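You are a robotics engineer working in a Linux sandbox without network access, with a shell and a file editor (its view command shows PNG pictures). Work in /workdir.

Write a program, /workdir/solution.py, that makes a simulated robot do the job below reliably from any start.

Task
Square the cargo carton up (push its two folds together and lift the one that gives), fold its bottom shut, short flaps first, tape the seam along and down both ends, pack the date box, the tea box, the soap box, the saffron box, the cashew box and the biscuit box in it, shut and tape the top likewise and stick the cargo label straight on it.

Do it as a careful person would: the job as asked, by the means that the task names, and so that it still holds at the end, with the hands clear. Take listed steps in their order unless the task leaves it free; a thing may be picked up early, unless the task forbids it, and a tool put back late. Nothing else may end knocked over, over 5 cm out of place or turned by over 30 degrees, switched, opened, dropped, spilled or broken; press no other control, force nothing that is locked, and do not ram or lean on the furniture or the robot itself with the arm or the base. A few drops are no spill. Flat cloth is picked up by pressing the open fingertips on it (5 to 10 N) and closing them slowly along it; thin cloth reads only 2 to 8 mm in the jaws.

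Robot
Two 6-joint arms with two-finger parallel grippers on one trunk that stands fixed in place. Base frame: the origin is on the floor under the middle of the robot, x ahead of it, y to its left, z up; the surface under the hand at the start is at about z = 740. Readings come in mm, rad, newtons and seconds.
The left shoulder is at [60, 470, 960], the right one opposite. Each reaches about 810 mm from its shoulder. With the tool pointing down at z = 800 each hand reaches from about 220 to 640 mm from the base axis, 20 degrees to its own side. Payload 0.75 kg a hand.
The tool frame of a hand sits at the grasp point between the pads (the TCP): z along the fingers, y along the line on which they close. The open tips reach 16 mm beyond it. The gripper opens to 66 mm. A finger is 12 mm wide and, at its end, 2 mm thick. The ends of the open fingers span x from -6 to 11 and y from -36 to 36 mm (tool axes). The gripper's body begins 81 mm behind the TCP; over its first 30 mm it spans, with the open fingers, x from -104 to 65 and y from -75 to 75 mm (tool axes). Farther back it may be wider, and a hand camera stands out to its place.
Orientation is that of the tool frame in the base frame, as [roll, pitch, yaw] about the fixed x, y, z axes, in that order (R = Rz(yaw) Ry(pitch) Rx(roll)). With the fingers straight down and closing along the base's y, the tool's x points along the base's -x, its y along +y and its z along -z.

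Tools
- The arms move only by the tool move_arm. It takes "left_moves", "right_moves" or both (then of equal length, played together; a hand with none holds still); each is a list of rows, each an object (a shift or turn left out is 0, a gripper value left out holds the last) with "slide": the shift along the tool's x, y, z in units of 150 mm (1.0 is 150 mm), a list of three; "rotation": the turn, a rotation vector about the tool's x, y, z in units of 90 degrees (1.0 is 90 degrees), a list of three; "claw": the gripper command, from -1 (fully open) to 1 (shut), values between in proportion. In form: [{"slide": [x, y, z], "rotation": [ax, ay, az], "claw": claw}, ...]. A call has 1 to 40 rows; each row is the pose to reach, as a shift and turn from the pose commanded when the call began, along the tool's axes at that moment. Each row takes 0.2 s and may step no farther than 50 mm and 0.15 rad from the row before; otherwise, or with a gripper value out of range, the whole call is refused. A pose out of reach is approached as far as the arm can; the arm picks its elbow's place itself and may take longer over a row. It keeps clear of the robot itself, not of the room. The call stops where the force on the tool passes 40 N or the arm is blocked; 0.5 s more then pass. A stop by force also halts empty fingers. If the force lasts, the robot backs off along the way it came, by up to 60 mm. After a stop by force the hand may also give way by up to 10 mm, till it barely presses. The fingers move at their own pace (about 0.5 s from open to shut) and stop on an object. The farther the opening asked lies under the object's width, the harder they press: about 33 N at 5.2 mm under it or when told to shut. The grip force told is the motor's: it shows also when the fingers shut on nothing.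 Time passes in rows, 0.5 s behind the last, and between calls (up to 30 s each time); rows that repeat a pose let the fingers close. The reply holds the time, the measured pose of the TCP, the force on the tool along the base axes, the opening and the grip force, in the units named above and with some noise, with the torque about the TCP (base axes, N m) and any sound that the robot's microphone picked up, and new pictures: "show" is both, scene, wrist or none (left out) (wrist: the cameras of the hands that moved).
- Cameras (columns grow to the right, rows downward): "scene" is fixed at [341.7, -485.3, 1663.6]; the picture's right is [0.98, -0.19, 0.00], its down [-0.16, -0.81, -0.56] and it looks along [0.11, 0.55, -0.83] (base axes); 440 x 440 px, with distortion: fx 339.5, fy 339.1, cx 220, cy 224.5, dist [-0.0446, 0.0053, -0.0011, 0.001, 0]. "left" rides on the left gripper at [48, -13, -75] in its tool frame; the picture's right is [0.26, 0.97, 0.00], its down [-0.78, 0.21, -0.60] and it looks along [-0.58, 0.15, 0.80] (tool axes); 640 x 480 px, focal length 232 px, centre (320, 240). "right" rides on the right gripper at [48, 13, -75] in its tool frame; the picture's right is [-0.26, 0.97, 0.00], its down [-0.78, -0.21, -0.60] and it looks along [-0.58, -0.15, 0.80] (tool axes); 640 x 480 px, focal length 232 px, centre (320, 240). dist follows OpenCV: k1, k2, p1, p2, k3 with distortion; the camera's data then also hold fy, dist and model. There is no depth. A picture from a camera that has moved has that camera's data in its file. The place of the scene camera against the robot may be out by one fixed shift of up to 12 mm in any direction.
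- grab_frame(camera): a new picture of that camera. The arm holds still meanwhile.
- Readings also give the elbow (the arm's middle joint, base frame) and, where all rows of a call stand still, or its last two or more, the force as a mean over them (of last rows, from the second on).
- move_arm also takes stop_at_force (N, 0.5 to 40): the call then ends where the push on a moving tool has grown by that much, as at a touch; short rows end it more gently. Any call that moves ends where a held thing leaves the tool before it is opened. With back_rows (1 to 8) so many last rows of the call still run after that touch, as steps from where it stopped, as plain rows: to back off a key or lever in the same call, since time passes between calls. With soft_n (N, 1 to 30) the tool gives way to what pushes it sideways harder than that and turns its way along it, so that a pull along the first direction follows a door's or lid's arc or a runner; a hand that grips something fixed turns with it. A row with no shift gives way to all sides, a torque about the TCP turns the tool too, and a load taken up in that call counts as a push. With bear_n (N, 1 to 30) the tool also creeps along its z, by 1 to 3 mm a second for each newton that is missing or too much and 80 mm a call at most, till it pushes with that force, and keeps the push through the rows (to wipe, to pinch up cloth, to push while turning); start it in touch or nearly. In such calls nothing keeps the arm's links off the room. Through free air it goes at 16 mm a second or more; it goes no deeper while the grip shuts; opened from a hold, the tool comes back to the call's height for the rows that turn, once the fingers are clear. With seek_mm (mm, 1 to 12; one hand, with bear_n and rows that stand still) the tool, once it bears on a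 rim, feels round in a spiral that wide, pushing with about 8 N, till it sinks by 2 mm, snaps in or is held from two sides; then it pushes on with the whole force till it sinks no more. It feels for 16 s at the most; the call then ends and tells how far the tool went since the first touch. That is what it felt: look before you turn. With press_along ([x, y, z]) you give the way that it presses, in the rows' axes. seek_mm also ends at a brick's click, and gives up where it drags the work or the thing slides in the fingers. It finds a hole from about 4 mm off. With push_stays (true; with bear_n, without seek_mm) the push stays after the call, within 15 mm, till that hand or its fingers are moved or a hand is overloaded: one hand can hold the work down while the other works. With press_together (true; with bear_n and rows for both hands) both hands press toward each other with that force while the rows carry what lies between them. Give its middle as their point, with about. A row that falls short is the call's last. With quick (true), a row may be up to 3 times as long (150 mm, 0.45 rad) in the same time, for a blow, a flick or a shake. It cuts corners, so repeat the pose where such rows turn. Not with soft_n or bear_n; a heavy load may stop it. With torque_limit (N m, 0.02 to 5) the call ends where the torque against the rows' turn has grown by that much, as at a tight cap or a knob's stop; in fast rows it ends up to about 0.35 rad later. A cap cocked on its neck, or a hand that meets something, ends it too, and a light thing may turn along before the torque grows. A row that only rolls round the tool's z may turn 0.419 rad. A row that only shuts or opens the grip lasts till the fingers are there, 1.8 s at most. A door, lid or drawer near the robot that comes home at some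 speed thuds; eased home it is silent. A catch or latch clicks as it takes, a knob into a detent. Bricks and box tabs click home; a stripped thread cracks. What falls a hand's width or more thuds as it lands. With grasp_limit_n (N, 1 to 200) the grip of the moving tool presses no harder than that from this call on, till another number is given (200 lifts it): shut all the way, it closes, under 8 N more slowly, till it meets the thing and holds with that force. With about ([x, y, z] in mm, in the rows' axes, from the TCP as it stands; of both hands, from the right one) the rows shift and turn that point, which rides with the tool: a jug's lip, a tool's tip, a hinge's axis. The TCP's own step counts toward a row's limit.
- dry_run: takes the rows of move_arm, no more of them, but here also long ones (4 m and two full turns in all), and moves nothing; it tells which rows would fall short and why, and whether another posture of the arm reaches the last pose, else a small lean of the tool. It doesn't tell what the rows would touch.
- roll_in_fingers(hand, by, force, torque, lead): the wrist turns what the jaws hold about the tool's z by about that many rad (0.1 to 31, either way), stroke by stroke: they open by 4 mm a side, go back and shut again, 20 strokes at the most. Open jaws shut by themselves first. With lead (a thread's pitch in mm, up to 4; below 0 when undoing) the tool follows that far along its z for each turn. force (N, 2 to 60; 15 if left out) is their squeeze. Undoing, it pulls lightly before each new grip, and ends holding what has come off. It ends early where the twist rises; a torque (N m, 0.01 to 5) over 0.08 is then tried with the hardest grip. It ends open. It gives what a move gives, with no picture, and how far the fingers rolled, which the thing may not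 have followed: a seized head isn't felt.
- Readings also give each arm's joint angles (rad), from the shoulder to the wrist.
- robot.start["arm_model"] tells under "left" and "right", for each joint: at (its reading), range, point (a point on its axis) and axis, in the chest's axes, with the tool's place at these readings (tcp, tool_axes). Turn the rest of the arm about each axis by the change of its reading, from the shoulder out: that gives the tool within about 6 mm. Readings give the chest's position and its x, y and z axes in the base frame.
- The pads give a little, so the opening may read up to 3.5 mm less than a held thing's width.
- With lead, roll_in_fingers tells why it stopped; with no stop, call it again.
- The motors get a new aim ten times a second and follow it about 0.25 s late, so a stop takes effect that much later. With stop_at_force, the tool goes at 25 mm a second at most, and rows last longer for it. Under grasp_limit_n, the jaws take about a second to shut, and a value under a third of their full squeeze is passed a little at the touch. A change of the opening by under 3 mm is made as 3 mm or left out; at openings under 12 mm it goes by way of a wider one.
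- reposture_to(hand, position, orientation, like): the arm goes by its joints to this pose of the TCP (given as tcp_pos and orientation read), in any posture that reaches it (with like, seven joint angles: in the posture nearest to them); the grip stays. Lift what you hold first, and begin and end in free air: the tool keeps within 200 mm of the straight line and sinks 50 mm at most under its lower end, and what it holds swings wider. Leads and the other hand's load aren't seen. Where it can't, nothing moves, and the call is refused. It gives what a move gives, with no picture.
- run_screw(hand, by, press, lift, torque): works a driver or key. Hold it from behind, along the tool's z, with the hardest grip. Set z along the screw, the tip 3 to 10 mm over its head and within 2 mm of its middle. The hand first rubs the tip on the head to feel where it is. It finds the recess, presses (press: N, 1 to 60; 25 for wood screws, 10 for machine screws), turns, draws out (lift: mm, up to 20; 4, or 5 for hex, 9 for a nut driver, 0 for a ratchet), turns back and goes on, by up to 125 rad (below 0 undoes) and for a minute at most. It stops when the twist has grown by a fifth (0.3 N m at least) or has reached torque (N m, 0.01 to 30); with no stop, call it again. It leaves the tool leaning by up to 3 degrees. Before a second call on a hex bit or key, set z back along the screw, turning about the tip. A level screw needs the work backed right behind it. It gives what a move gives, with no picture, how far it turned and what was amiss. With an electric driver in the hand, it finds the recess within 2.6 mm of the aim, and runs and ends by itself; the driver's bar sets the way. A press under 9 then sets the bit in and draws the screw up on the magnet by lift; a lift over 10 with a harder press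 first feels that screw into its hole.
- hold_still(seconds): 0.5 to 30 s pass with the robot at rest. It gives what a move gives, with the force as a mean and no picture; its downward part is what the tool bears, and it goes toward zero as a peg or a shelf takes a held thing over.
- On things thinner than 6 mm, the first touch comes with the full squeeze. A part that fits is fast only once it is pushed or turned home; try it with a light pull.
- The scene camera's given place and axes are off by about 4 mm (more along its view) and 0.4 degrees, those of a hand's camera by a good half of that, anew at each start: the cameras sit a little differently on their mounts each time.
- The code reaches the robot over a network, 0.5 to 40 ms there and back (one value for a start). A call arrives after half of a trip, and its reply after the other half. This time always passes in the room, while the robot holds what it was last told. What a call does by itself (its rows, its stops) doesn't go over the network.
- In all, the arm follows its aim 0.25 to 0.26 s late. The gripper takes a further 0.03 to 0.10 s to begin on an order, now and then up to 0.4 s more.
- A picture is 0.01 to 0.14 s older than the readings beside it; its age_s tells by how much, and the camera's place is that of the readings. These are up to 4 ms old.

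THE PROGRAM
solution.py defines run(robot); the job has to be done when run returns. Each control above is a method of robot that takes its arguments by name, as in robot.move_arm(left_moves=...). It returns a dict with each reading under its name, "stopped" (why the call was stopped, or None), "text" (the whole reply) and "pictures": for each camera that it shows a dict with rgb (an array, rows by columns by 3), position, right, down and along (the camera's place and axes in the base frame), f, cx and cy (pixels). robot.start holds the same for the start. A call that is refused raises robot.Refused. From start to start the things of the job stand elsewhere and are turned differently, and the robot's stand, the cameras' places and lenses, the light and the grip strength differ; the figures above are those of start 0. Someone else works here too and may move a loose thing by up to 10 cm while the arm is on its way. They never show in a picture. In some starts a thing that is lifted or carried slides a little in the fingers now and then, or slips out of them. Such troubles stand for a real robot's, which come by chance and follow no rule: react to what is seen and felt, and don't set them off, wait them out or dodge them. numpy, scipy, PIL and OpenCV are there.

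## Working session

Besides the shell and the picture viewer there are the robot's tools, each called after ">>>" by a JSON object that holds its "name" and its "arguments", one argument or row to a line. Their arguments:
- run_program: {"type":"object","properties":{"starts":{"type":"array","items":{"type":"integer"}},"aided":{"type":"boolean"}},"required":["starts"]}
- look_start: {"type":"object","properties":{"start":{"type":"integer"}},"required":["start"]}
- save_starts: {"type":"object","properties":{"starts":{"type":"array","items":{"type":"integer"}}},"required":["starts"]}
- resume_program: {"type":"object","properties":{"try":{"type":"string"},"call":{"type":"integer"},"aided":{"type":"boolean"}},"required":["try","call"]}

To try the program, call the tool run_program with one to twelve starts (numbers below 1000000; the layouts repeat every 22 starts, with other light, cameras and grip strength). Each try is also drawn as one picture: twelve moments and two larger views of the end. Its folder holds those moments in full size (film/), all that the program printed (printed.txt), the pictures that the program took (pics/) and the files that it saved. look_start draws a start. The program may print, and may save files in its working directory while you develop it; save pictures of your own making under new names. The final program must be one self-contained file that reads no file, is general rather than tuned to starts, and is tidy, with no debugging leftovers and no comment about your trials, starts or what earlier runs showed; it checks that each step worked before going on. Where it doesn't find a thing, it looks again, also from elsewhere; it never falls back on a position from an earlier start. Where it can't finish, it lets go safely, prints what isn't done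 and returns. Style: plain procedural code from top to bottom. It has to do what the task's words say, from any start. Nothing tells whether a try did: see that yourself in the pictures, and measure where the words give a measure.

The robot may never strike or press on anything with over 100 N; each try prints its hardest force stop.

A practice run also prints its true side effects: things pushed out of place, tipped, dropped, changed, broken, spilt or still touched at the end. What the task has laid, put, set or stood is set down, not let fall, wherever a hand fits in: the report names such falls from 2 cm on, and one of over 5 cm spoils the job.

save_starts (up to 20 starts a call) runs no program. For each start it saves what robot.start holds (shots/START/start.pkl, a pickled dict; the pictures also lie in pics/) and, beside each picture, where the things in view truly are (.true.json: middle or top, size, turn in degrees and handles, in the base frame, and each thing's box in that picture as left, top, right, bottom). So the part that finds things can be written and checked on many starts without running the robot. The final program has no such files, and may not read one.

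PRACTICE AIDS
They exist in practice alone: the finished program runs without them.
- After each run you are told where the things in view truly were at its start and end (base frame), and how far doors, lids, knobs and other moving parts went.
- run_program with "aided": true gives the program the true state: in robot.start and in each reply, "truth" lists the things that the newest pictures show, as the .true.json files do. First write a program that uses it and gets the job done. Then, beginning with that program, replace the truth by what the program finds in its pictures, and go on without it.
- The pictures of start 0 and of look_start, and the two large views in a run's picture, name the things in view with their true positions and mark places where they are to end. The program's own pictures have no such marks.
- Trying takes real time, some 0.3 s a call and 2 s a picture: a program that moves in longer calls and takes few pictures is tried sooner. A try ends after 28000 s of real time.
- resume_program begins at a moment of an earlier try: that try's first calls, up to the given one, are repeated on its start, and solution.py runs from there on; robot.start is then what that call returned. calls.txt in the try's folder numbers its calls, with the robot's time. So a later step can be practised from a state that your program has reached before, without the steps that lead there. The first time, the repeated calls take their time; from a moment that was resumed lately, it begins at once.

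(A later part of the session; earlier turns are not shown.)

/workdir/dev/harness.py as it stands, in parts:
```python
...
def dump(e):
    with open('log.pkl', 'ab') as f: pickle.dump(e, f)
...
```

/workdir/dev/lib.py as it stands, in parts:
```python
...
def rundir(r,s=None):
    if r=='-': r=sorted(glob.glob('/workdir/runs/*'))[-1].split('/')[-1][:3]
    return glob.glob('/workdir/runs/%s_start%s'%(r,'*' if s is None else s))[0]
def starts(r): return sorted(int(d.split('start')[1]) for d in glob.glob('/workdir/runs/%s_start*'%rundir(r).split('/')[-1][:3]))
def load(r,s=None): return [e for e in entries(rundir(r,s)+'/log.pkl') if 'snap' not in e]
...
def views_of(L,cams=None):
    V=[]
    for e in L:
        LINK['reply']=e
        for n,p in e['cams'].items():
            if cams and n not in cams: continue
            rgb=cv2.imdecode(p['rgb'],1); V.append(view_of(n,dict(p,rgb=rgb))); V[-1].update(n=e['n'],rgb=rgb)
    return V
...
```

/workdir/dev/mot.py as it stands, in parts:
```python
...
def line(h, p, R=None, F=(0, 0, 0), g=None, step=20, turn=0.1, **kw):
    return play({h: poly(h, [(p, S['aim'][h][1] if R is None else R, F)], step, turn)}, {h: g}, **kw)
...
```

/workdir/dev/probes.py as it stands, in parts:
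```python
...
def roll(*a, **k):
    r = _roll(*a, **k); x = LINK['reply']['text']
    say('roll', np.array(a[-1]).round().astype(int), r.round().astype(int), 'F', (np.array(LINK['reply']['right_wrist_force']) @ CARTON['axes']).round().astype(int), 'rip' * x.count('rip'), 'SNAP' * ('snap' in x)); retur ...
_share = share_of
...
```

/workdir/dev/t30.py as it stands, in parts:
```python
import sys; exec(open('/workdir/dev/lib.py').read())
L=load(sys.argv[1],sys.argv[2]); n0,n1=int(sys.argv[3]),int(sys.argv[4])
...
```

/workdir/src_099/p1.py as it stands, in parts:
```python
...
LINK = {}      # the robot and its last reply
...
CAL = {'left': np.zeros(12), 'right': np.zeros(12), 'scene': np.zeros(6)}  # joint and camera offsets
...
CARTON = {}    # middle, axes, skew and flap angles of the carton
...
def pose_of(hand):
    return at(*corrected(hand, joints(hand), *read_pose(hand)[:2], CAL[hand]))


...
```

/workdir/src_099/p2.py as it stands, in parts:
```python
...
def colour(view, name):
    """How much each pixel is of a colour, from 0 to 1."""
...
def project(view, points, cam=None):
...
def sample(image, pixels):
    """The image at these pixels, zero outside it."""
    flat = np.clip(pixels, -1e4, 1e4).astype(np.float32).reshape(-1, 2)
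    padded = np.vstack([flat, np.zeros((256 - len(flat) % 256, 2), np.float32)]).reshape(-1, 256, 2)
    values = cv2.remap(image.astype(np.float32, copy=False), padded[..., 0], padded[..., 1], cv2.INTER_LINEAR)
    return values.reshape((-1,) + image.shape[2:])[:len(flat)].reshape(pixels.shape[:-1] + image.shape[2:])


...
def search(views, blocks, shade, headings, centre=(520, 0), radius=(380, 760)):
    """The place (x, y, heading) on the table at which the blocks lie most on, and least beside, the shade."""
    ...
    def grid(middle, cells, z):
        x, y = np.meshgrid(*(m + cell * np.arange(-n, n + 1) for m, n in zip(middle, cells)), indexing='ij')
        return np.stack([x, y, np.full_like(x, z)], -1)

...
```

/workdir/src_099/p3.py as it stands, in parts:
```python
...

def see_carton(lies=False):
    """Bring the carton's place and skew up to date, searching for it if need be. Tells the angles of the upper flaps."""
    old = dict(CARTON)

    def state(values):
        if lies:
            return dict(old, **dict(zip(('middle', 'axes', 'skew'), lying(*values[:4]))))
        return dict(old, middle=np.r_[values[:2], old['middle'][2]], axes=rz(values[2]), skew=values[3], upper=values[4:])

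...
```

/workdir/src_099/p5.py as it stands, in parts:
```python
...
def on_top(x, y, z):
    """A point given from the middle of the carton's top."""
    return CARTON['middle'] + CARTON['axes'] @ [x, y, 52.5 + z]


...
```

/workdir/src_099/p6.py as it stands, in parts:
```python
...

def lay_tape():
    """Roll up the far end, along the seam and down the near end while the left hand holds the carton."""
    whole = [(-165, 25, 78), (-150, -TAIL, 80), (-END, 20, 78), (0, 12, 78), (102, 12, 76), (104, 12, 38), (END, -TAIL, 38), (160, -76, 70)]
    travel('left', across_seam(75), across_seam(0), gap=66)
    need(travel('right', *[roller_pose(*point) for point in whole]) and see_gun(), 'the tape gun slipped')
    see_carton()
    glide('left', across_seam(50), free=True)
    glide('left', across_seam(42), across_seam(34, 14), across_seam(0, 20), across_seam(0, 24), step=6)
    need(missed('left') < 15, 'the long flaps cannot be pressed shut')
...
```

View /workdir/v.png

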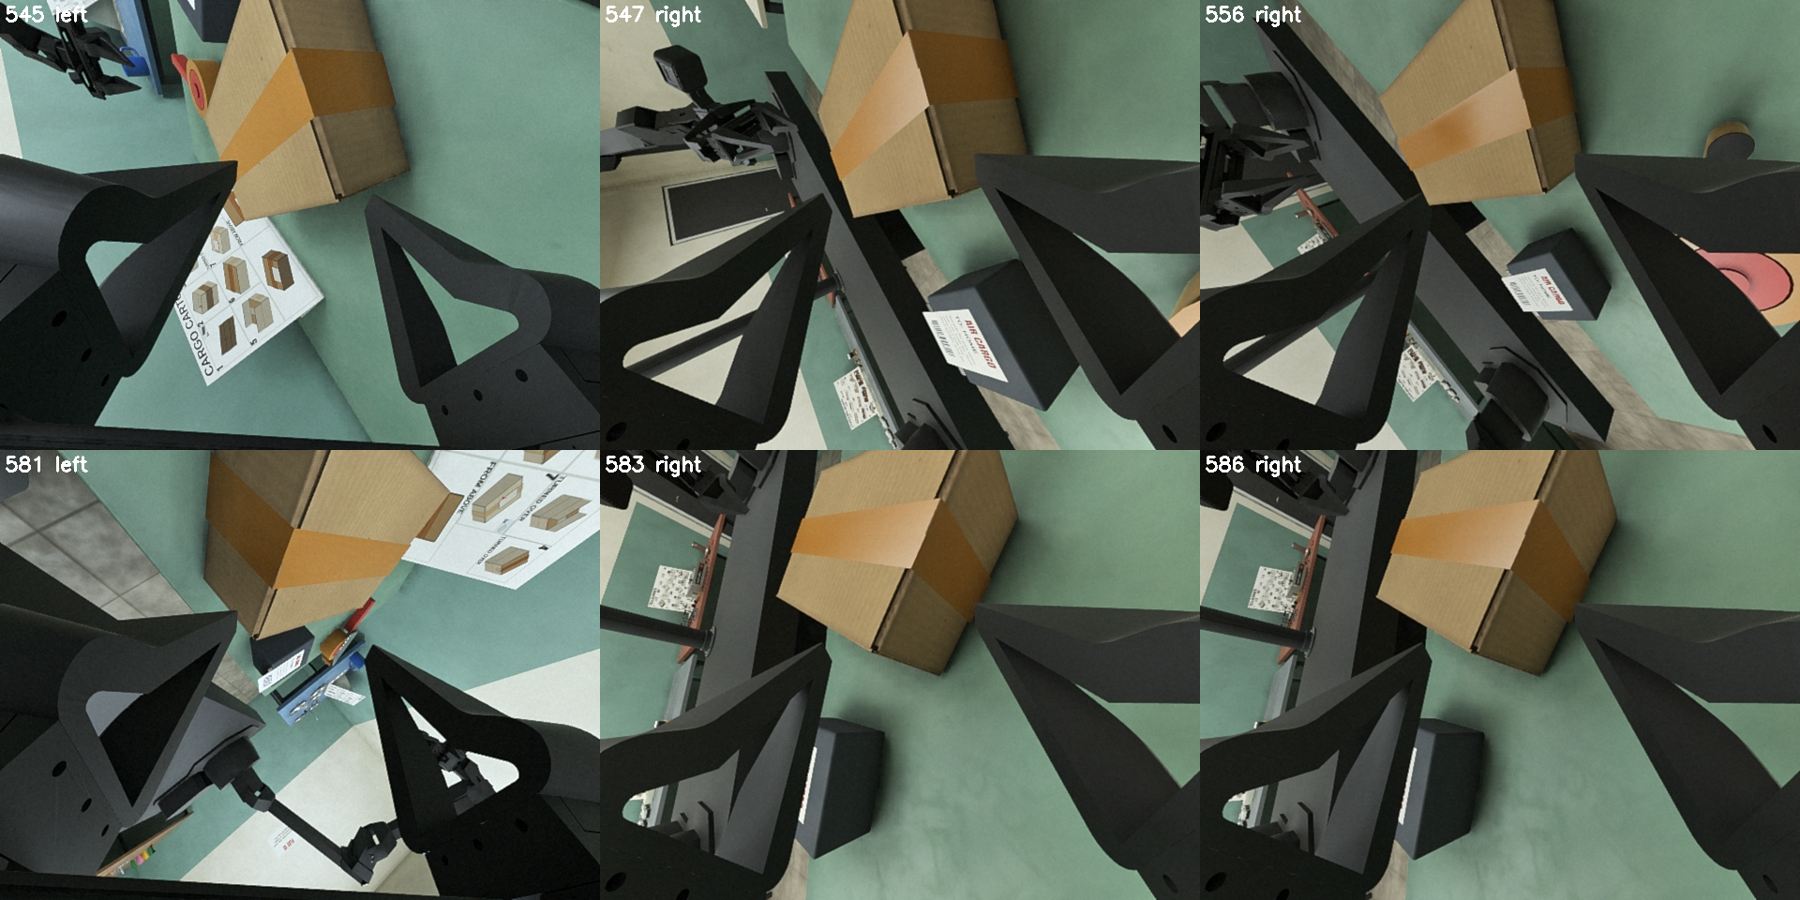

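```bash
cd /workdir; sed -n '1,/^def fit/p' src/p2.py | sed -n '1,95p'
```

```text
# ---------------------------------------------------------------- pictures

# hue, its tolerance, least and most saturation, from the logarithms of red / green and green / blue
COLOURS = {'table': (147, 28, 0.1, 0.4), 'card': (61, 19, 0.19, 0.64), 'tape': (61, 19, 0.54, 1.4), 'brown': (58, 20, 0.19, 1.4),
           'red': (8, 14, 0.5, 9), 'date': (42, 12, 0.33, 1.1), 'tea': (140, 18, 0.45, 9), 'soap': (-17, 15, 0.2, 0.7),
           'saffron': (8, 14, 0.5, 9), 'cashew': (82, 10, 0.6, 9), 'biscuit': (-132, 20, 0.38, 9)}


def ramp(x, zero, one):
    return np.clip((x - zero) / (one - zero), 0, 1)


def view_of(name, picture):
    """A picture with its camera's data and its hue and saturation, freed of the cast that the table shows."""
    soft = cv2.GaussianBlur(picture['rgb'].astype(np.float32), (0, 0), 0.7) + 6
    rg, gb, light = np.log(soft[..., 0] / soft[..., 1]), np.log(soft[..., 1] / soft[..., 2]), soft.max(2) - 6
    table = (rg < -0.08) & (rg > -0.4) & (gb > -0.05) & (gb < 0.3) & (light > 60)
    if table.sum() > 6000:
        CAST[name] = (np.median(rg[table]) + 0.2, np.median(gb[table]) - 0.13)
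        light = light * 130 / np.clip(np.percentile(light[table], 75), 90, 190)
    rg, gb = rg - CAST[name][0], gb - CAST[name][1]
    return {'name': name, 'soft': soft, 'light': light, 'hue': np.degrees(np.arctan2(gb, rg)), 'sat': np.hypot(rg, gb), 'colours': {},
            'eye': np.array(picture['position'], float), 'axes': np.column_stack([picture['right'], picture['down'], picture['along']]),
            'focus': np.array([picture['f'], picture.get('fy', picture['f'])]), 'centre': np.array([picture['cx'], picture['cy']]) - 0.5,
            'lens': np.array(picture.get('dist', np.zeros(5)), float), 'q': joints(name) if name in HANDS else None}


def shoot(*names):
    return [view_of(name, LINK['robot'].grab_frame(camera=name)['pictures'][name]) for name in names]


def colour(view, name):
    """How much each pixel is of a colour, from 0 to 1."""
    known, sat, light = view['colours'], view['sat'], view['light']
    if name not in known:
        if name == 'white':
            known[name] = ramp(sat, 0.15, 0.09) * ramp(light, 95, 135)
        elif name == 'dark':
            known[name] = ramp(sat, 0.2, 0.13) * ramp(light, 105, 85)
        else:
            hue, tolerance, least, most = COLOURS[name]
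            known[name] = (ramp(np.abs(wrap(view['hue'] - hue)), tolerance + 4, tolerance - 4) * ramp(light, 15, 30)
                           * ramp(sat, 0.85 * least, 1.15 * least) * ramp(sat, 1.1 * most, 0.9 * most))
    return known[name]


def paint(view, names):
    return np.minimum(sum(colour(view, name) for name in names), 1).astype(np.float32)


def camera(view, cal=None):
    """The true place and axes of a view's camera."""
    offsets = (cal or CAL)[view['name']]
    eye, axes = view['eye'], view['axes']
    if view['name'] in HANDS:
        eye, axes = corrected(view['name'], view['q'], eye, axes, offsets)
    return eye + axes @ offsets[-6:-3], axes @ turn(offsets[-3:])


def project(view, points, cam=None):
    eye, axes = cam or camera(view)
    c = (points - eye) @ axes
    depth = np.maximum(c[..., 2], 1e-3)
    x, y = c[..., 0] / depth, c[..., 1] / depth
    k1, k2, p1, p2, k3 = view['lens']
    r = np.minimum(x * x + y * y, 2.0)
    grow = 1 + r * (k1 + r * (k2 + r * k3))
    if k1:
        x, y = x * grow + 2 * p1 * x * y + p2 * (r + 2 * x * x), y * grow + p1 * (r + 2 * y * y) + 2 * p2 * x * y
    return np.where(c[..., 2:] > 15, np.stack([x, y], -1) * view['focus'] + view['centre'], -1e4)


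def sample(image, pixels):
    """The image at these pixels, zero outside it."""
    flat = np.clip(pixels, -1e4, 1e4).astype(np.float32).reshape(-1, 2)
    padded = np.vstack([flat, np.zeros((256 - len(flat) % 256, 2), np.float32)]).reshape(-1, 256, 2)
    values = cv2.remap(image.astype(np.float32, copy=False), padded[..., 0], padded[..., 1], cv2.INTER_LINEAR)
    return values.reshape((-1,) + image.shape[2:])[:len(flat)].reshape(pixels.shape[:-1] + image.shape[2:])


def blacked_out(view, shapes):
    """The view without what it shows of the shapes, each given by points on its skin."""
    keep = np.ones_like(view['light'])
    for points in shapes:
        pixels = project(view, points)
        pixels = pixels[np.abs(pixels).max(1) < 5000].astype(np.int32)
        if len(pixels):
            cv2.fillConvexPoly(keep, cv2.convexHull(pixels), 0)
    return dict(view, light=view['light'] * keep, sat=view['sat'] * keep, colours={})


def without_loads(view):
    shell = np.array([unit(np.array(way) - 1.0) for way in np.ndindex(3, 3, 3) if way != (1, 1, 1)])
    return blacked_out(view, [pose_of(hand)[0] + pose_of(hand)[1] @ ball[:3] + ball[3] * shell
                              for hand in HANDS for ball in ARM[hand]['held']])
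```

```bash
cd /workdir; grep -H 'tape False' runs/09[0-9]_start*/out.txt runs/100_start*/out.txt | cut -c1-170; echo; cat runs/09[0-9]_start*/out.txt runs/100_start*/out.txt | grep -c ' tape True'; grep -n 'share_of\|tape_holds' dev/*.py | cut -c1-260
```

```text
runs/090_start46/out.txt:178 tape False [0.0, 0.0, 0.0, 0.0, 0.03, 0.0, 0.01, 0.0, 0.0, 0.0, 0.0, 0.0, 0.0, 0.0]
runs/090_start46/out.txt:253 tape False [0.73, 0.0, 0.88, 0.91, 0.0, 0.91, 0.91, 0.0, 0.91, 0.89, 0.0, 0.87, 0.91, 0.0]
runs/090_start53/out.txt:170 tape False [0.0, 0.0, 0.0, 0.0, 0.03, 0.0, 0.0, 0.0, 0.0, 0.0, 0.0, 0.0, 0.0, 0.0]
runs/090_start53/out.txt:292 tape False [0.78, 0.0, 0.91, 0.91, 0.0, 0.91, 0.91, 0.37, 0.91, 0.91, 0.67, 0.91, 0.91, 0.43]
runs/090_start55/out.txt:168 tape False [0.0, 0.0, 0.0, 0.0, 0.03, 0.0, 0.03, 0.0, 0.0, 0.0, 0.0, 0.0, 0.0, 0.0]
runs/090_start55/out.txt:243 tape False [0.69, 0.05, 0.91, 0.91, 0.0, 0.91, 0.91, 0.25, 0.91, 0.91, 0.87, 0.89, 0.91, 0.22]
runs/090_start56/out.txt:197 tape False [0.0, 0.0, 0.0, 0.0, 0.0, 0.0, 0.0, 0.0, 0.0, 0.0, 0.0, 0.0, 0.0, 0.0]
runs/090_start57/out.txt:170 tape False [0.0, 0.0, 0.0, 0.0, 0.0, 0.06, 0.02, 0.0, 0.04, 0.0, 0.0, 0.0, 0.0, 0.0]
runs/090_start58/out.txt:171 tape False [0.0, 0.0, 0.0, 0.0, 0.04, 0.0, 0.0, 0.0, 0.0, 0.0, 0.0, 0.0, 0.0, 0.0]
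runs/090_start59/out.txt:170 tape False [0.0, 0.0, 0.0, 0.0, 0.02, 0.0, 0.03, 0.0, 0.0, 0.0, 0.0, 0.0, 0.0, 0.0]
runs/090_start59/out.txt:244 tape False [0.89, 0.04, 0.86, 0.91, 0.35, 0.91, 0.91, 0.91, 0.91, 0.91, 0.9, 0.69, 0.91, 0.0]
runs/090_start60/out.txt:170 tape False [0.0, 0.0, 0.0, 0.0, 0.0, 0.01, 0.02, 0.0, 0.0, 0.0, 0.0, 0.0, 0.0, 0.0]
runs/090_start61/out.txt:171 tape False [0.0, 0.0, 0.0, 0.0, 0.01, 0.0, 0.0, 0.0, 0.0, 0.0, 0.0, 0.0, 0.0, 0.0]
runs/090_start61/out.txt:274 tape False [0.6, 0.0, 0.91, 0.88, 0.01, 0.91, 0.91, 0.66, 0.91, 0.53, 0.87, 0.83, 0.0, 0.91]
runs/090_start62/out.txt:172 tape False [0.0, 0.0, 0.0, 0.0, 0.01, 0.0, 0.02, 0.0, 0.0, 0.0, 0.0, 0.0, 0.0, 0.0]
runs/090_start63/out.txt:178 tape False [0.0, 0.0, 0.0, 0.0, 0.0, 0.0, 0.01, 0.0, 0.0, 0.0, 0.0, 0.0, 0.0, 0.0]
runs/090_start63/out.txt:269 tape False [0.63, 0.45, 0.91, 0.9, 0.01, 0.91, 0.91, 0.0, 0.91, 0.91, 0.4, 0.91, 0.91, 0.0]
runs/090_start66/out.txt:188 tape False [0.0, 0.0, 0.0, 0.0, 0.0, 0.0, 0.01, 0.0, 0.0, 0.0, 0.0, 0.0, 0.0, 0.0]
runs/091_start69/out.txt:208 tape False [0.0, 0.0, 0.0, 0.0, 0.08, 0.0, 0.0, 0.0, 0.0, 0.0, 0.0, 0.0, 0.0, 0.0]
runs/091_start74/out.txt:174 tape False [0.0, 0.0, 0.0, 0.0, 0.0, 0.0, 0.0, 0.0, 0.0, 0.0, 0.0, 0.0, 0.0, 0.0]
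runs/091_start76/out.txt:167 tape False [0.0, 0.0, 0.0, 0.0, 0.01, 0.0, 0.0, 0.0, 0.0, 0.0, 0.0, 0.0, 0.0, 0.0]
runs/092_start79/out.txt:169 tape False [0.0, 0.0, 0.0, 0.0, 0.04, 0.0, 0.01, 0.0, 0.0, 0.0, 0.0, 0.0, 0.0, 0.0]
runs/092_start80/out.txt:178 tape False [0.0, 0.0, 0.0, 0.0, 0.03, 0.0, 0.02, 0.0, 0.0, 0.0, 0.0, 0.0, 0.0, 0.0]
runs/092_start81/out.txt:175 tape False [0.0, 0.0, 0.0, 0.0, 0.03, 0.0, 0.0, 0.0, 0.0, 0.0, 0.0, 0.0, 0.0, 0.0]
runs/092_start81/out.txt:292 tape False [0.5, 0.0, 0.37, 0.74, 0.01, 0.14, 0.88, 0.27, 0.54, 0.9, 0.07, 0.0, 0.91, 0.9]
runs/092_start81/out.txt:349 tape False [0.48, 0.0, 0.32, 0.75, 0.0, 0.34, 0.88, 0.2, 0.51, 0.9, 0.03, 0.0, 0.91, 0.91]
runs/092_start81/out.txt:405 tape False [0.47, 0.0, 0.41, 0.74, 0.0, 0.37, 0.88, 0.24, 0.52, 0.91, 0.07, 0.0, 0.91, 0.91]
runs/092_start82/out.txt:189 tape False [0.0, 0.0, 0.0, 0.0, 0.07, 0.0, 0.0, 0.0, 0.0, 0.0, 0.0, 0.0, 0.0, 0.01]
runs/092_start83/out.txt:176 tape False [0.0, 0.0, 0.0, 0.0, 0.0, 0.0, 0.0, 0.0, 0.0, 0.0, 0.0, 0.0, 0.0, 0.0]
runs/092_start84/out.txt:197 tape False [0.0, 0.0, 0.0, 0.0, 0.0, 0.0, 0.0, 0.01, 0.0, 0.0, 0.0, 0.0, 0.0, 0.0]
runs/092_start85/out.txt:190 tape False [0.0, 0.0, 0.0, 0.0, 0.0, 0.0, 0.0, 0.0, 0.0, 0.0, 0.0, 0.0, 0.0, 0.01]
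runs/092_start88/out.txt:188 tape False [0.0, 0.0, 0.0, 0.0, 0.0, 0.0, 0.02, 0.0, 0.0, 0.0, 0.0, 0.0, 0.0, 0.0]
runs/092_start88/out.txt:271 tape False [0.0, 0.0, 0.0, 0.0, 0.07, 0.0, 0.02, 0.0, 0.0, 0.0, 0.0, 0.0, 0.0, 0.0]
runs/092_start89/out.txt:187 tape False [0.0, 0.0, 0.0, 0.0, 0.0, 0.0, 0.0, 0.0, 0.0, 0.0, 0.0, 0.0, 0.0, 0.0]
runs/092_start90/out.txt:171 tape False [0.0, 0.0, 0.0, 0.0, 0.0, 0.0, 0.0, 0.0, 0.0, 0.0, 0.0, 0.0, 0.0, 0.0]
runs/093_start80/out.txt:181 tape False [0.0, 0.0, 0.0, 0.0, 0.0, 0.0, 0.01, 0.0, 0.0]
runs/093_start81/out.txt:183 tape False [0.0, 0.0, 0.0, 0.0, 0.0, 0.0, 0.0, 0.0, 0.0]
runs/093_start84/out.txt:178 tape False [0.0, 0.0, 0.0, 0.0, 0.08, 0.0, 0.0, 0.0, 0.0]
runs/093_start85/out.txt:187 tape False [0.0, 0.0, 0.0, 0.0, 0.0, 0.0, 0.0, 0.0, 0.0]
runs/093_start88/out.txt:198 tape False [0.0, 0.0, 0.0, 0.0, 0.0, 0.0, 0.03, 0.0, 0.0]
runs/094_start80/out.txt:181 tape False [0.0, 0.0, 0.0, 0.0, 0.0, 0.0, 0.0, 0.0, 0.0]
runs/094_start88/out.txt:197 tape False [0.0, 0.0, 0.0, 0.0, 0.0, 0.0, 0.0, 0.0, 0.0]
runs/095_start80/out.txt:188 tape False [0.0, 0.0, 0.0, 0.0, 0.0, 0.0, 0.01, 0.0, 0.0]
runs/095_start88/out.txt:207 tape False [0.0, 0.0, 0.0, 0.0, 0.0, 0.0, 0.03, 0.0, 0.0]
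runs/097_start104/out.txt:178 tape False [0.0, 0.0, 0.0, 0.0, 0.0, 0.0, 0.0, 0.0, 0.0]
runs/097_start110/out.txt:214 tape False [0.0, 0.0, 0.0, 0.0, 0.0, 0.0, 0.0, 0.0, 0.0]
runs/099_start114/out.txt:220 tape False [0.8, 0.91, 0.91, 0.91, 0.0, 0.77, 0.91, 0.91, 0.91, 0.0, 0.08]
runs/100_start128/out.txt:494 tape False [0.12, 0.0, 0.0, 0.13, 0.38, 0.0, 0.0, 0.0, 0.0]
runs/100_start128/out.txt:561 tape False [0.29, 0.0, 0.0, 0.29, 0.42, 0.0, 0.0, 0.0, 0.0]
runs/100_start135/out.txt:231 tape False [0.8, 0.91, 0.91, 0.91, 0.91, 0.0, 0.79, 0.91, 0.91, 0.91, 0.91, 0.0, 0.01]

94
dev/drstubs.py:10:_th=tape_holds
dev/drstubs.py:11:def share_of(*a): return 1
dev/probes.py:38:_share = share_of
dev/probes.py:39:def share_of(views, colours, points):
dev/probes.py:41:_th = tape_holds
dev/probes.py:42:def tape_holds():
dev/t13.py:8:        if 'tape_holds' in e['tag'] and 'look' in e['tag'] and e['cams']:
dev/t18.py:15:            S[kind,n].append((agreement(V,b,masks,5.0)*min(1,*[share_of(V,col,points_of([x],(0,1),12))/own for x in b[:4:3]]),tag))
dev/t21.py:13:        print(s,nm,p,'agree %.2f'%agreement(vs,f,masks,5.0),*['%s %.2f'%(k,share_of(vs,c,points_of([f[i]],h,14))) for k,c,i,h in (('red+1',('red',),0,(1,)),('red0',('red',),0,(0,)),('both+1',cols,0,(1,)),('roll+1',cols,3,(1,)),('roll0',cols,3,(0,
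dev/t23.py:9:    print(s,n,lie,(p-hub).round(),'agree %.2f'%agreement(V,f,masks,5.0),['%.2f'%share_of(V,c,points_of([x],(0,1),12)) for x,c in zip(f[:4:3],(col[:1],col))])
dev/t7.py:7:    print(s,p,[agreement([v],B,red_on_rest,5) for v in vs],[share_of([v],('red',),points_of(B[:1],(1,),14)) for v in vs]); ims+=[draw(v,B,red_on_rest) for v in vs]
```

```bash
cd /workdir; cat > /tmp/a.py <<'E'
exec(open('/workdir/dev/lib.py').read())
import re
for r in ('099','100'):
  for s in starts(r):
    L=[e for e in load(r,s)]
    passes=[]; 
    for e in L:
        if 'lay_tape' in e['tag'] and e['tag'].split('/')[-1].split(':')[0] in ('lay_tape',) and 'right' in e['moved']:
            ln=int(e['tag'].split(':')[-1])
            if not passes or ln<passes[-1][-1][0]: passes.append([])
            m=re.search(r'heard: ([^\n;.]*)',e.get('text',''))
            passes[-1].append((ln,e['n'],m.group(1) if m else '',e['right_wrist_force']))
    for p in passes:
        print(r,s,p[0][1],' | '.join(x[2].replace('rip','r').replace('snap','S').replace(', ','').replace(' ','') or '-' for x in p))
E
python3 /tmp/a.py 2>&1 | cut -c1-150; python3 - <<'E'
exec(open('/workdir/dev/lib.py').read())
L=load('100',128); e=[e for e in L if e['n']==466][0]; print([k for k in e]); print(e.get('text','')[-300:])
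E
```

```text
099 113 160 - | r | rr | - | - | rrr | rrrr | r | - | r | r | S | -
099 113 407 - | r | rr | - | - | rrr | rrr | - | - | r | rSr | S | -
099 114 172 - | - | rr | - | r | rrr | rrrr | r | - | - | - | S | -
099 114 238 - | - | rr | - | r | rrr | rrr | r | - | r | r | - | -
099 114 483 - | r | r | r | r | rrr | rrr | r | - | r | rSr | - | -
099 115 186 - | r | r | r | - | rrr | rrr | - | - | r | r | - | -
099 115 433 - | r | rr | - | r | rrr | rr | - | - | r | rSr | S | -
099 116 163 - | r | rr | - | - | rrr | rrrr | - | - | r | r | - | -
099 116 408 - | r | r | r | - | rrr | rrrr | - | - | r | rSr | - | -
099 117 164 - | r | rr | - | - | rrr | rrrr | r | - | r | r | - | -
099 117 434 - | r | rr | - | r | rrr | rr | - | - | r | rSr | S | -
099 118 160 - | r | rr | - | - | rrrr | rrrr | - | - | r | r | - | -
099 118 406 - | r | rr | - | r | rrr | rr | - | - | r | rSr | S | -
099 119 161 - | - | rr | - | - | rrr | rr | r | - | r | r | - | -
099 119 416 - | r | rr | - | - | rrr | rrrr | r | - | r | rSr | S | -
099 120 157 - | r | rr | - | - | rrr | rrrr | - | - | r | r | S | -
099 120 405 - | r | rr | - | - | rrr | rr | - | - | r | rSr | S | -
099 122 161 - | - | rr | - | - | rrr | rrr | r | - | r | r | - | -
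099 122 406 - | r | r | r | - | rrr | rrr | - | - | r | rSr | - | -
099 126 173 - | r | rr | - | - | rrr | rrrr | r | - | r | r | - | -
099 126 428 - | r | r | r | - | rrrr | rr | - | - | r | rSr | - | -
099 132 177 - | r | rr | - | - | rrr | rr | - | - | r | r | S | -
099 132 438 - | r | rr | - | - | rrr | rrr | - | - | r | rSr | S | -
100 121 163 - | r | rr | - | - | rrr | rrrr | r | - | - | r | - | -
100 121 464 - | r | rr | - | r | rrr | rr | - | - | r | rSr | S | -
100 123 167 - | - | rr | - | - | rrr | rrrr | r | - | r | r | S | -
100 123 412 - | r | r | r | r | rrr | rrr | - | - | r | rSr | S | -
100 124 162 - | r | rr | - | r | rrr | rrr | - | - | r | r | S | -
100 124 407 - | - | rr | - | r | rrr | rrrr | - | - | r | rSr | S | -
100 125 165 - | r | r | r | - | rrr | rrrr | - | - | r | r | - | -
100 125 412 - | r | r | r | - | rrrr | rr | - | - | r | rSr | S | -
100 127 159 - | r | rr | - | - | rrr | rr | r | - | r | r | - | -
100 127 408 - | - | rr | - | r | rrr | rrrr | r | - | r | rSr | S | -
100 128 199 - | r | r | r | r | rrr | rrrr | r | - | r | r | S | -
100 128 447 - | r | - | - | Sr | rrr | rrr | r | - | r | rSr | S | -
100 128 514 - | - | rr | - | r | rrr | rrrr | - | - | r | rSr | S | -
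100 129 170 - | r | rr | - | - | rrr | rrr | - | - | r | r | S | -
100 129 417 - | r | rr | - | - | rrr | rr | - | - | r | rSr | S | -
100 133 161 - | r | rr | - | - | rrr | rrr | r | - | r | r | S | -
100 133 406 - | r | r | r | r | rrr | rr | - | - | r | rSr | S | -
100 134 165 - | r | r | r | - | rrr | rrrr | r | - | r | r | - | -
100 134 411 - | r | rr | - | - | rrr | rrrr | - | - | r | rSr | S | -
100 135 180 - | - | r | - | Sr | rrr | rrrr | - | r | - | r | r | S | -
100 135 252 - | r | - | r | - | rrr | rrrr | r | - | r | r | - | -
100 135 509 - | - | rr | - | r | rrr | rrr | - | - | r | rSr | S | -
100 136 161 - | r | r | r | - | rrrr | rrr | r | - | - | r | - | -
100 136 409 - | r | r | r | r | rrr | rr | - | - | r | rSr | - | -
100 137 185 - | r | rr | - | - | rrr | rr | r | - | r | r | - | -
100 137 430 - | r | rr | - | r | rrr | rrrr | - | - | r | rSr | - | -
['stopped', 'text', 'clock', 'left_tcp_pos', 'left_orientation', 'left_wrist_force', 'left_moment', 'left_finger_gap', 'left_finger_force', 'left_joint angles', 'left_elbow', 'right_tcp_pos', 'right_orientation', 'right_wrist_force', 'right_moment', 'right_finger_gap', 'right_finger_force', 'right_joint angles', 'right_elbow', "right joints allow a turn about the tool's z of", 'chest position', 'chest axes', 'heard', 'truth', 'cams', 'n', 'call', 'tag', 'stage', 'cal', 'aim', 'held', 'carton', 'gun', 'place', 'moved']
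_force: 20.7
right_joint angles: [1.447, 0.476, 0.0, 1.328, -0.682, 0.935, 0.621]
right_elbow: [83.1, -280.9, 1199.0]
right joints allow a turn about the tool's z of: [2.443, -3.665]
chest position: [-0.3, 0.1, 960.0]
chest axes: [[1.0, 0.0, 0.0002], [0.0, 1.0, 0.0], [-0.0002, 0.0, 1.0]]
heard: snap
```

```bash
cd /workdir; cat > /tmp/a.py <<'E'
exec(open('/workdir/dev/lib.py').read())
import re
rows=[]
for r in ('097','099','100'):
  for s in starts(r):
    L=[e for e in load(r,s)]
    passes=[]
    for e in L:
        if e['tag'].split('/')[-1].split(':')[0]=='lay_tape' and 'right' in e['moved']:
            ln=int(e['tag'].split(':')[-1])
            if not passes or ln<passes[-1][-1][0]: passes.append([])
            passes[-1].append((ln,e))
    for p in passes:
        if len(p)<6: continue
        o=[]
        for ln,e in p[1:5]:
            CAL.update(e['cal']); LINK['reply']=e; CARTON.update(e['carton']); g=e['gun']
            P,A,_=pose_of('right'); rr=(P+A@g['roller']-on_top(0,0,0))@CARTON['axes']
            F=np.array(e['right_wrist_force'])@CARTON['axes']
            t=[t for t in e['truth'] if 'gun' in t['name']]
            tr=''
            if t:
                t=t[0]; d=(np.array(t['centre'])-t['handles'][0])@CARTON['axes']; ang=np.degrees(np.arctan2(-d[2],-d[0]))
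                G=CARTON['axes'].T@A@g['axes']; m=G@[88.5,17.5,0]; tr='%+3.0f'%(ang-np.degrees(np.arctan2(-m[2],-m[0])))
            o.append('%4.0f %3.0f F%3.0f %s %-3s'%(rr[0],rr[2],F[0],tr,''.join(w[0] for w in re.findall('rip|snap',str(e.get('heard'))))))
        rows.append('%s %3d %3d %s g%.0f %.0f>%.0f'%(r,s,p[0][1]['n'],'|'.join(o[:3]),p[1][1]['right_finger_force'],p[1][1]['gun']['values'][1],p[4][1]['gun']['values'][1])+(' <<<' if 's' in o[3][-3:] else ''))
print('\n'.join(rows[-44:])); print([x for x in rows[:-44] if '<<<' in x])
E
python3 /tmp/a.py 2>&1 | cut -c1-150
```

```text
099 115 186 -132 -53 F -7  -1 r  |-129  -3 F -4  -1 r  |-106  21 F -2  +0 r   g33 9>9
099 115 433 -134 -51 F -7  -1 r  |-124   4 F -4  -1 rr |-108  23 F -2  +0     g33 9>9
099 116 163 -130 -51 F -7  -1 r  |-123   1 F -3  -1 rr |-105  21 F -3  +1     g33 -4>-4
099 116 408 -131 -53 F -6  -0 r  |-126  -0 F -4  -1 r  |-106  20 F -2  +1 r   g34 -5>-5
099 117 164 -129 -54 F -6  -0 r  |-122   1 F -2  -1 rr |-103  21 F -3  +1     g33 -3>-3
099 117 434 -130 -52 F -5  -1 r  |-118   4 F -3  -2 rr |-106  22 F -1  +1     g33 -4>-4
099 118 160 -128 -53 F -6  -2 r  |-119  -0 F -4  -4 rr |-104  20 F -3  +1     g28 -6>-6
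099 118 406 -127 -52 F -6  -2 r  |-115   3 F -3  -3 rr |-102  21 F -2  +1     g28 -5>-5
099 119 161 -126 -52 F -7  -1    |-116  -1 F -2  -2 rr |-101  22 F -2  +1     g33 -8>-8
099 119 416 -127 -53 F -6  -1 r  |-114   3 F -3  -2 rr |-103  22 F -2  +0     g33 -7>-7
099 120 157 -130 -52 F -5  -1 r  |-121   0 F -2  -2 rr |-107  21 F -2  +0     g31 -5>-5
099 120 405 -129 -52 F -6  -1 r  |-117   4 F -4  -2 rr |-104  22 F -2  +0     g31 -5>-5
099 122 161 -128 -55 F -4  -2    |-125  -2 F -3  -2 rr |-104  22 F -2  +0     g31 -5>-5
099 122 406 -129 -54 F -6  -1 r  |-126  -4 F -4  -2 r  |-104  21 F -2  -0 r   g31 -5>-5
099 126 173 -129 -53 F -6  -1 r  |-126  -2 F -6  -1 rr |-104  21 F -1  +0     g33 7>7
099 126 428 -131 -53 F -6  -1 r  |-129  -4 F -5  -1 r  |-107  20 F -2  +0 r   g33 7>7
099 132 177 -132 -53 F -6  +0 r  |-124   2 F -5  -0 rr |-107  21 F -2  +1     g33 10>10
099 132 438 -130 -51 F -6  -1 r  |-117   5 F -3  -1 rr |-103  23 F -2  +1     g32 9>9
100 121 163 -130 -53 F -6  -1 r  |-122  -1 F -3  -2 rr |-104  21 F -2  +1     g33 -6>-6
100 121 464 -129 -51 F -7  -1 r  |-118   3 F -3  -2 rr |-104  22 F -2  +1     g33 -5>-5
100 123 167 -126 -55 F -5  -3    |-120  -2 F -3  -3 rr |-102  20 F -3  +1     g23 -5>-6
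100 123 412 -127 -54 F -5  -2 r  |-117  -1 F -3  -4 r  |-100  20 F -1  +1 r   g23 -5>-5
100 124 162 -124 -53 F -5  -3 r  |-112   0 F -3  -5 rr | -99  22 F -1  +1     g24 -4>-4
100 124 407 -126 -52 F -5  -2    |-112   2 F -3  -3 rr |-101  21 F -2  +1     g24 -5>-5
100 125 165 -131 -51 F -6  -1 r  |-127  -1 F -5  -1 r  |-107  22 F -2  -0 r   g33 9>8
100 125 412 -130 -53 F -7  -1 r  |-125  -0 F -4  -2 r  |-105  22 F -1  +0 r   g33 8>7
100 127 159 -126 -54 F -5  -1 r  |-116  -0 F -2  -3 rr |-101  21 F -1  +1     g26 -6>-6
100 127 408 -126 -52 F -6  -1    |-115   1 F -3  -3 rr |-103  21 F -2  +1     g26 -6>-6
100 128 199 -123 -51 F -5  -2 r  |-110   1 F -3  -5 r  | -96  23 F -2  +1 r   g21 -4>-4
100 128 447 -124 -52 F -5  -2 r  |-113  -1 F -3  -5    | -98  21 F -2  +2     g21 -4>-4 <<<
100 128 514 -125 -51 F -5  -2    |-112   3 F -3  -4 rr |-101  23 F -2  +2     g21 -4>-4
100 129 170 -129 -54 F -7  -2 r  |-119   1 F -2  -3 rr |-104  21 F -2  +0     g33 -5>-5
100 129 417 -130 -52 F -7  -1 r  |-115   4 F -3  -1 rr |-104  20 F -3  -0     g33 -4>-4
100 133 161 -130 -53 F -6  -0 r  |-121   2 F -3  -1 rr |-106  21 F -3  +1     g33 -1>-1
100 133 406 -129 -52 F -7  -1 r  |-120   1 F -3  -2 r  |-104  21 F -2  +1 r   g33 -3>-4
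100 134 165 -129 -54 F -6  -1 r  |-125  -5 F -2  -1 r  |-104  20 F -3  +1 r   g33 -4>-4
100 134 411 -130 -53 F -6  -0 r  |-120   3 F -3  -1 rr |-105  21 F -2  +1     g33 -6>-5
100 135 180 -123 -53 F -6  -2    |-110  -2 F -3  -5 r  | -98  22 F -2  +2     g21 -6>-6 <<<
100 135 252 -124 -52 F -4  -2 r  |-112  -1 F -3  -4    | -98  21 F -2  +1 r   g22 -4>-4
100 135 509 -123 -53 F -7  -2    |-109   1 F -2  -4 rr | -98  22 F -1  +2     g22 -4>-3
100 136 161 -129 -56 F -5  -2 r  |-127  -9 F -5  -3 r  |-104  18 F -3  +0 r   g32 -7>-7
100 136 409 -131 -52 F -7  -2 r  |-125   1 F -3  -2 r  |-106  21 F -2  +1 r   g33 -7>-7
100 137 185 -128 -53 F -5  -2 r  |-120  -1 F -2  -3 rr |-102  22 F -2  +2     g25 -5>-5
100 137 430 -129 -53 F -7  -1 r  |-118   1 F -3  -2 rr |-103  21 F -2  +1     g25 -5>-5
[]
```

```bash
cd /workdir; cat > /tmp/a.py <<'E'
exec(open('/workdir/dev/lib.py').read())
import matplotlib; matplotlib.use('Agg'); import matplotlib.pyplot as plt
T=[];C=[]
for r in ('097','099','100'):
  for s in starts(r):
    L=load(r,s); out=open(rundir(r,s)+'/out.txt').read()
    if 'tape False' in out and s not in (128,): continue
    for i,e in enumerate(L):
        if 'tape_holds' in e['tag'] and 'see_carton' not in e['tag'] and e['cams']:
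            if s==128 and 470<e['n']<500: continue
            CAL.update(e['cal']); CARTON.update(L[min(i+5,len(L)-1)]['carton'])
            if CARTON['axes'][2,2]<0.9: CARTON.update(e['carton'])
            v=views_of([e])[0]
            if v['name']=='scene': continue
            for xs in (range(-115,-60,10),range(-55,0,10),range(5,60,10),range(65,116,10)):
                for ys,D in (((-9,9),T),((-45,45),C)):
                    p=project(v,np.array([on_top(x,y,0) for x in xs for y in ys]))
                    ok=(sample(1-colour(v,'dark'),p)>0.9)
                    if ok.sum()>8: D.append([np.median(sample(v[k],p)[ok]) for k in ('hue','sat','light')]+[s])
T=np.array(T);C=np.array(C); pickle.dump((T,C),open('/tmp/tc.pkl','wb'))
f,a=plt.subplots(1,2,figsize=(14,6))
a[0].plot(T[:,0],T[:,1],'r.',ms=3);a[0].plot(C[:,0],C[:,1],'b.',ms=3);a[0].set_xlim(20,100);a[0].grid()
a[1].plot(T[:,2],T[:,1],'r.',ms=3);a[1].plot(C[:,2],C[:,1],'b.',ms=3);a[1].grid()
plt.tight_layout();plt.savefig('/workdir/v.png',dpi=90)
E
python3 /tmp/a.py 2>&1 | tail -3
```

```text
    import matplotlib; matplotlib.use('Agg'); import matplotlib.pyplot as plt
    ^^^^^^^^^^^^^^^^^
ModuleNotFoundError: No module named 'matplotlib'
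```

View /workdir/v.png

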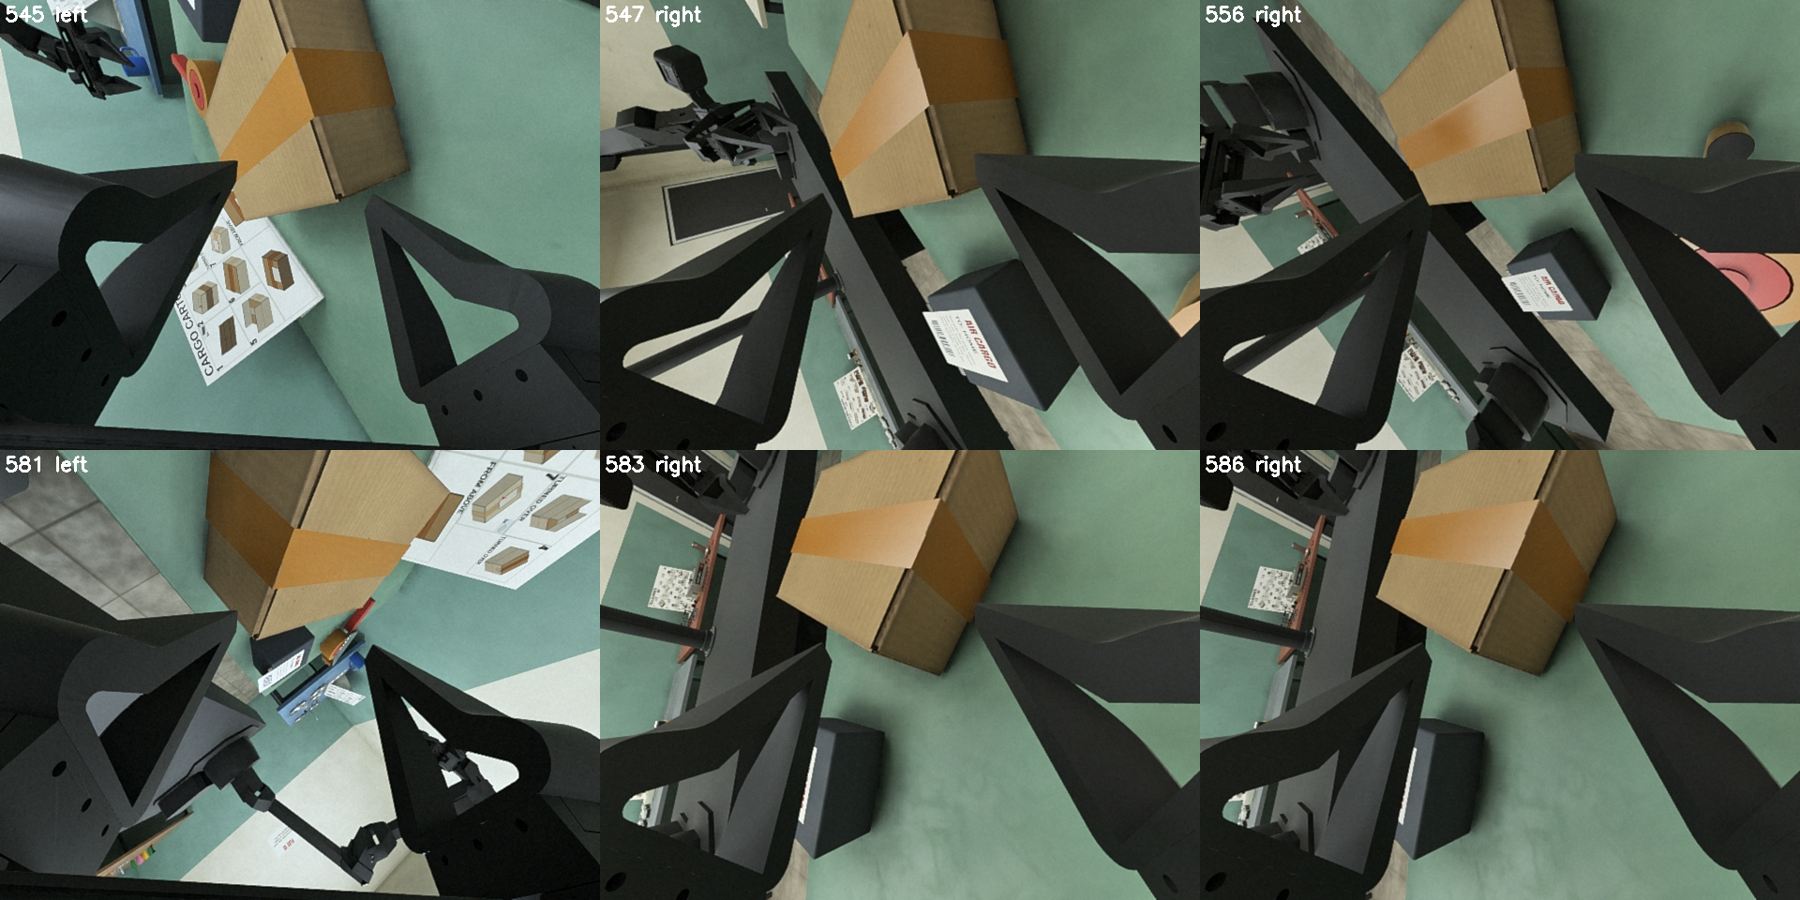

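```bash
cd /workdir; sed -i '/matplotlib/d; /^f,a=/,$d' /tmp/a.py; cat >> /tmp/a.py <<'E'
im=np.full((600,1300,3),255,np.uint8)
for D,c in ((T,(0,0,255)),(C,(255,0,0))):
    for h,s,l,_ in D:
        cv2.circle(im,(int((h-20)*8),int(580-s*480)),2,c,-1); cv2.circle(im,(int(660+l*2),int(580-s*480)),2,c,-1)
for h in range(20,100,10): cv2.putText(im,str(h),((h-20)*8,595),0,0.5,(0,0,0)); cv2.line(im,((h-20)*8,0),((h-20)*8,580),(200,200,200))
for l in range(0,320,40): cv2.putText(im,str(l),(660+l*2,595),0,0.5,(0,0,0))
for s in np.arange(0,1.2,0.1): cv2.putText(im,'%.1f'%s,(0,int(580-s*480)),0,0.5,(0,0,0)); cv2.line(im,(0,int(580-s*480)),(1300,int(580-s*480)),(200,200,200))
cv2.imwrite('/workdir/v.png',im)
E
python3 /tmp/a.py 2>&1 | tail -3
```

```text
(no output)
```

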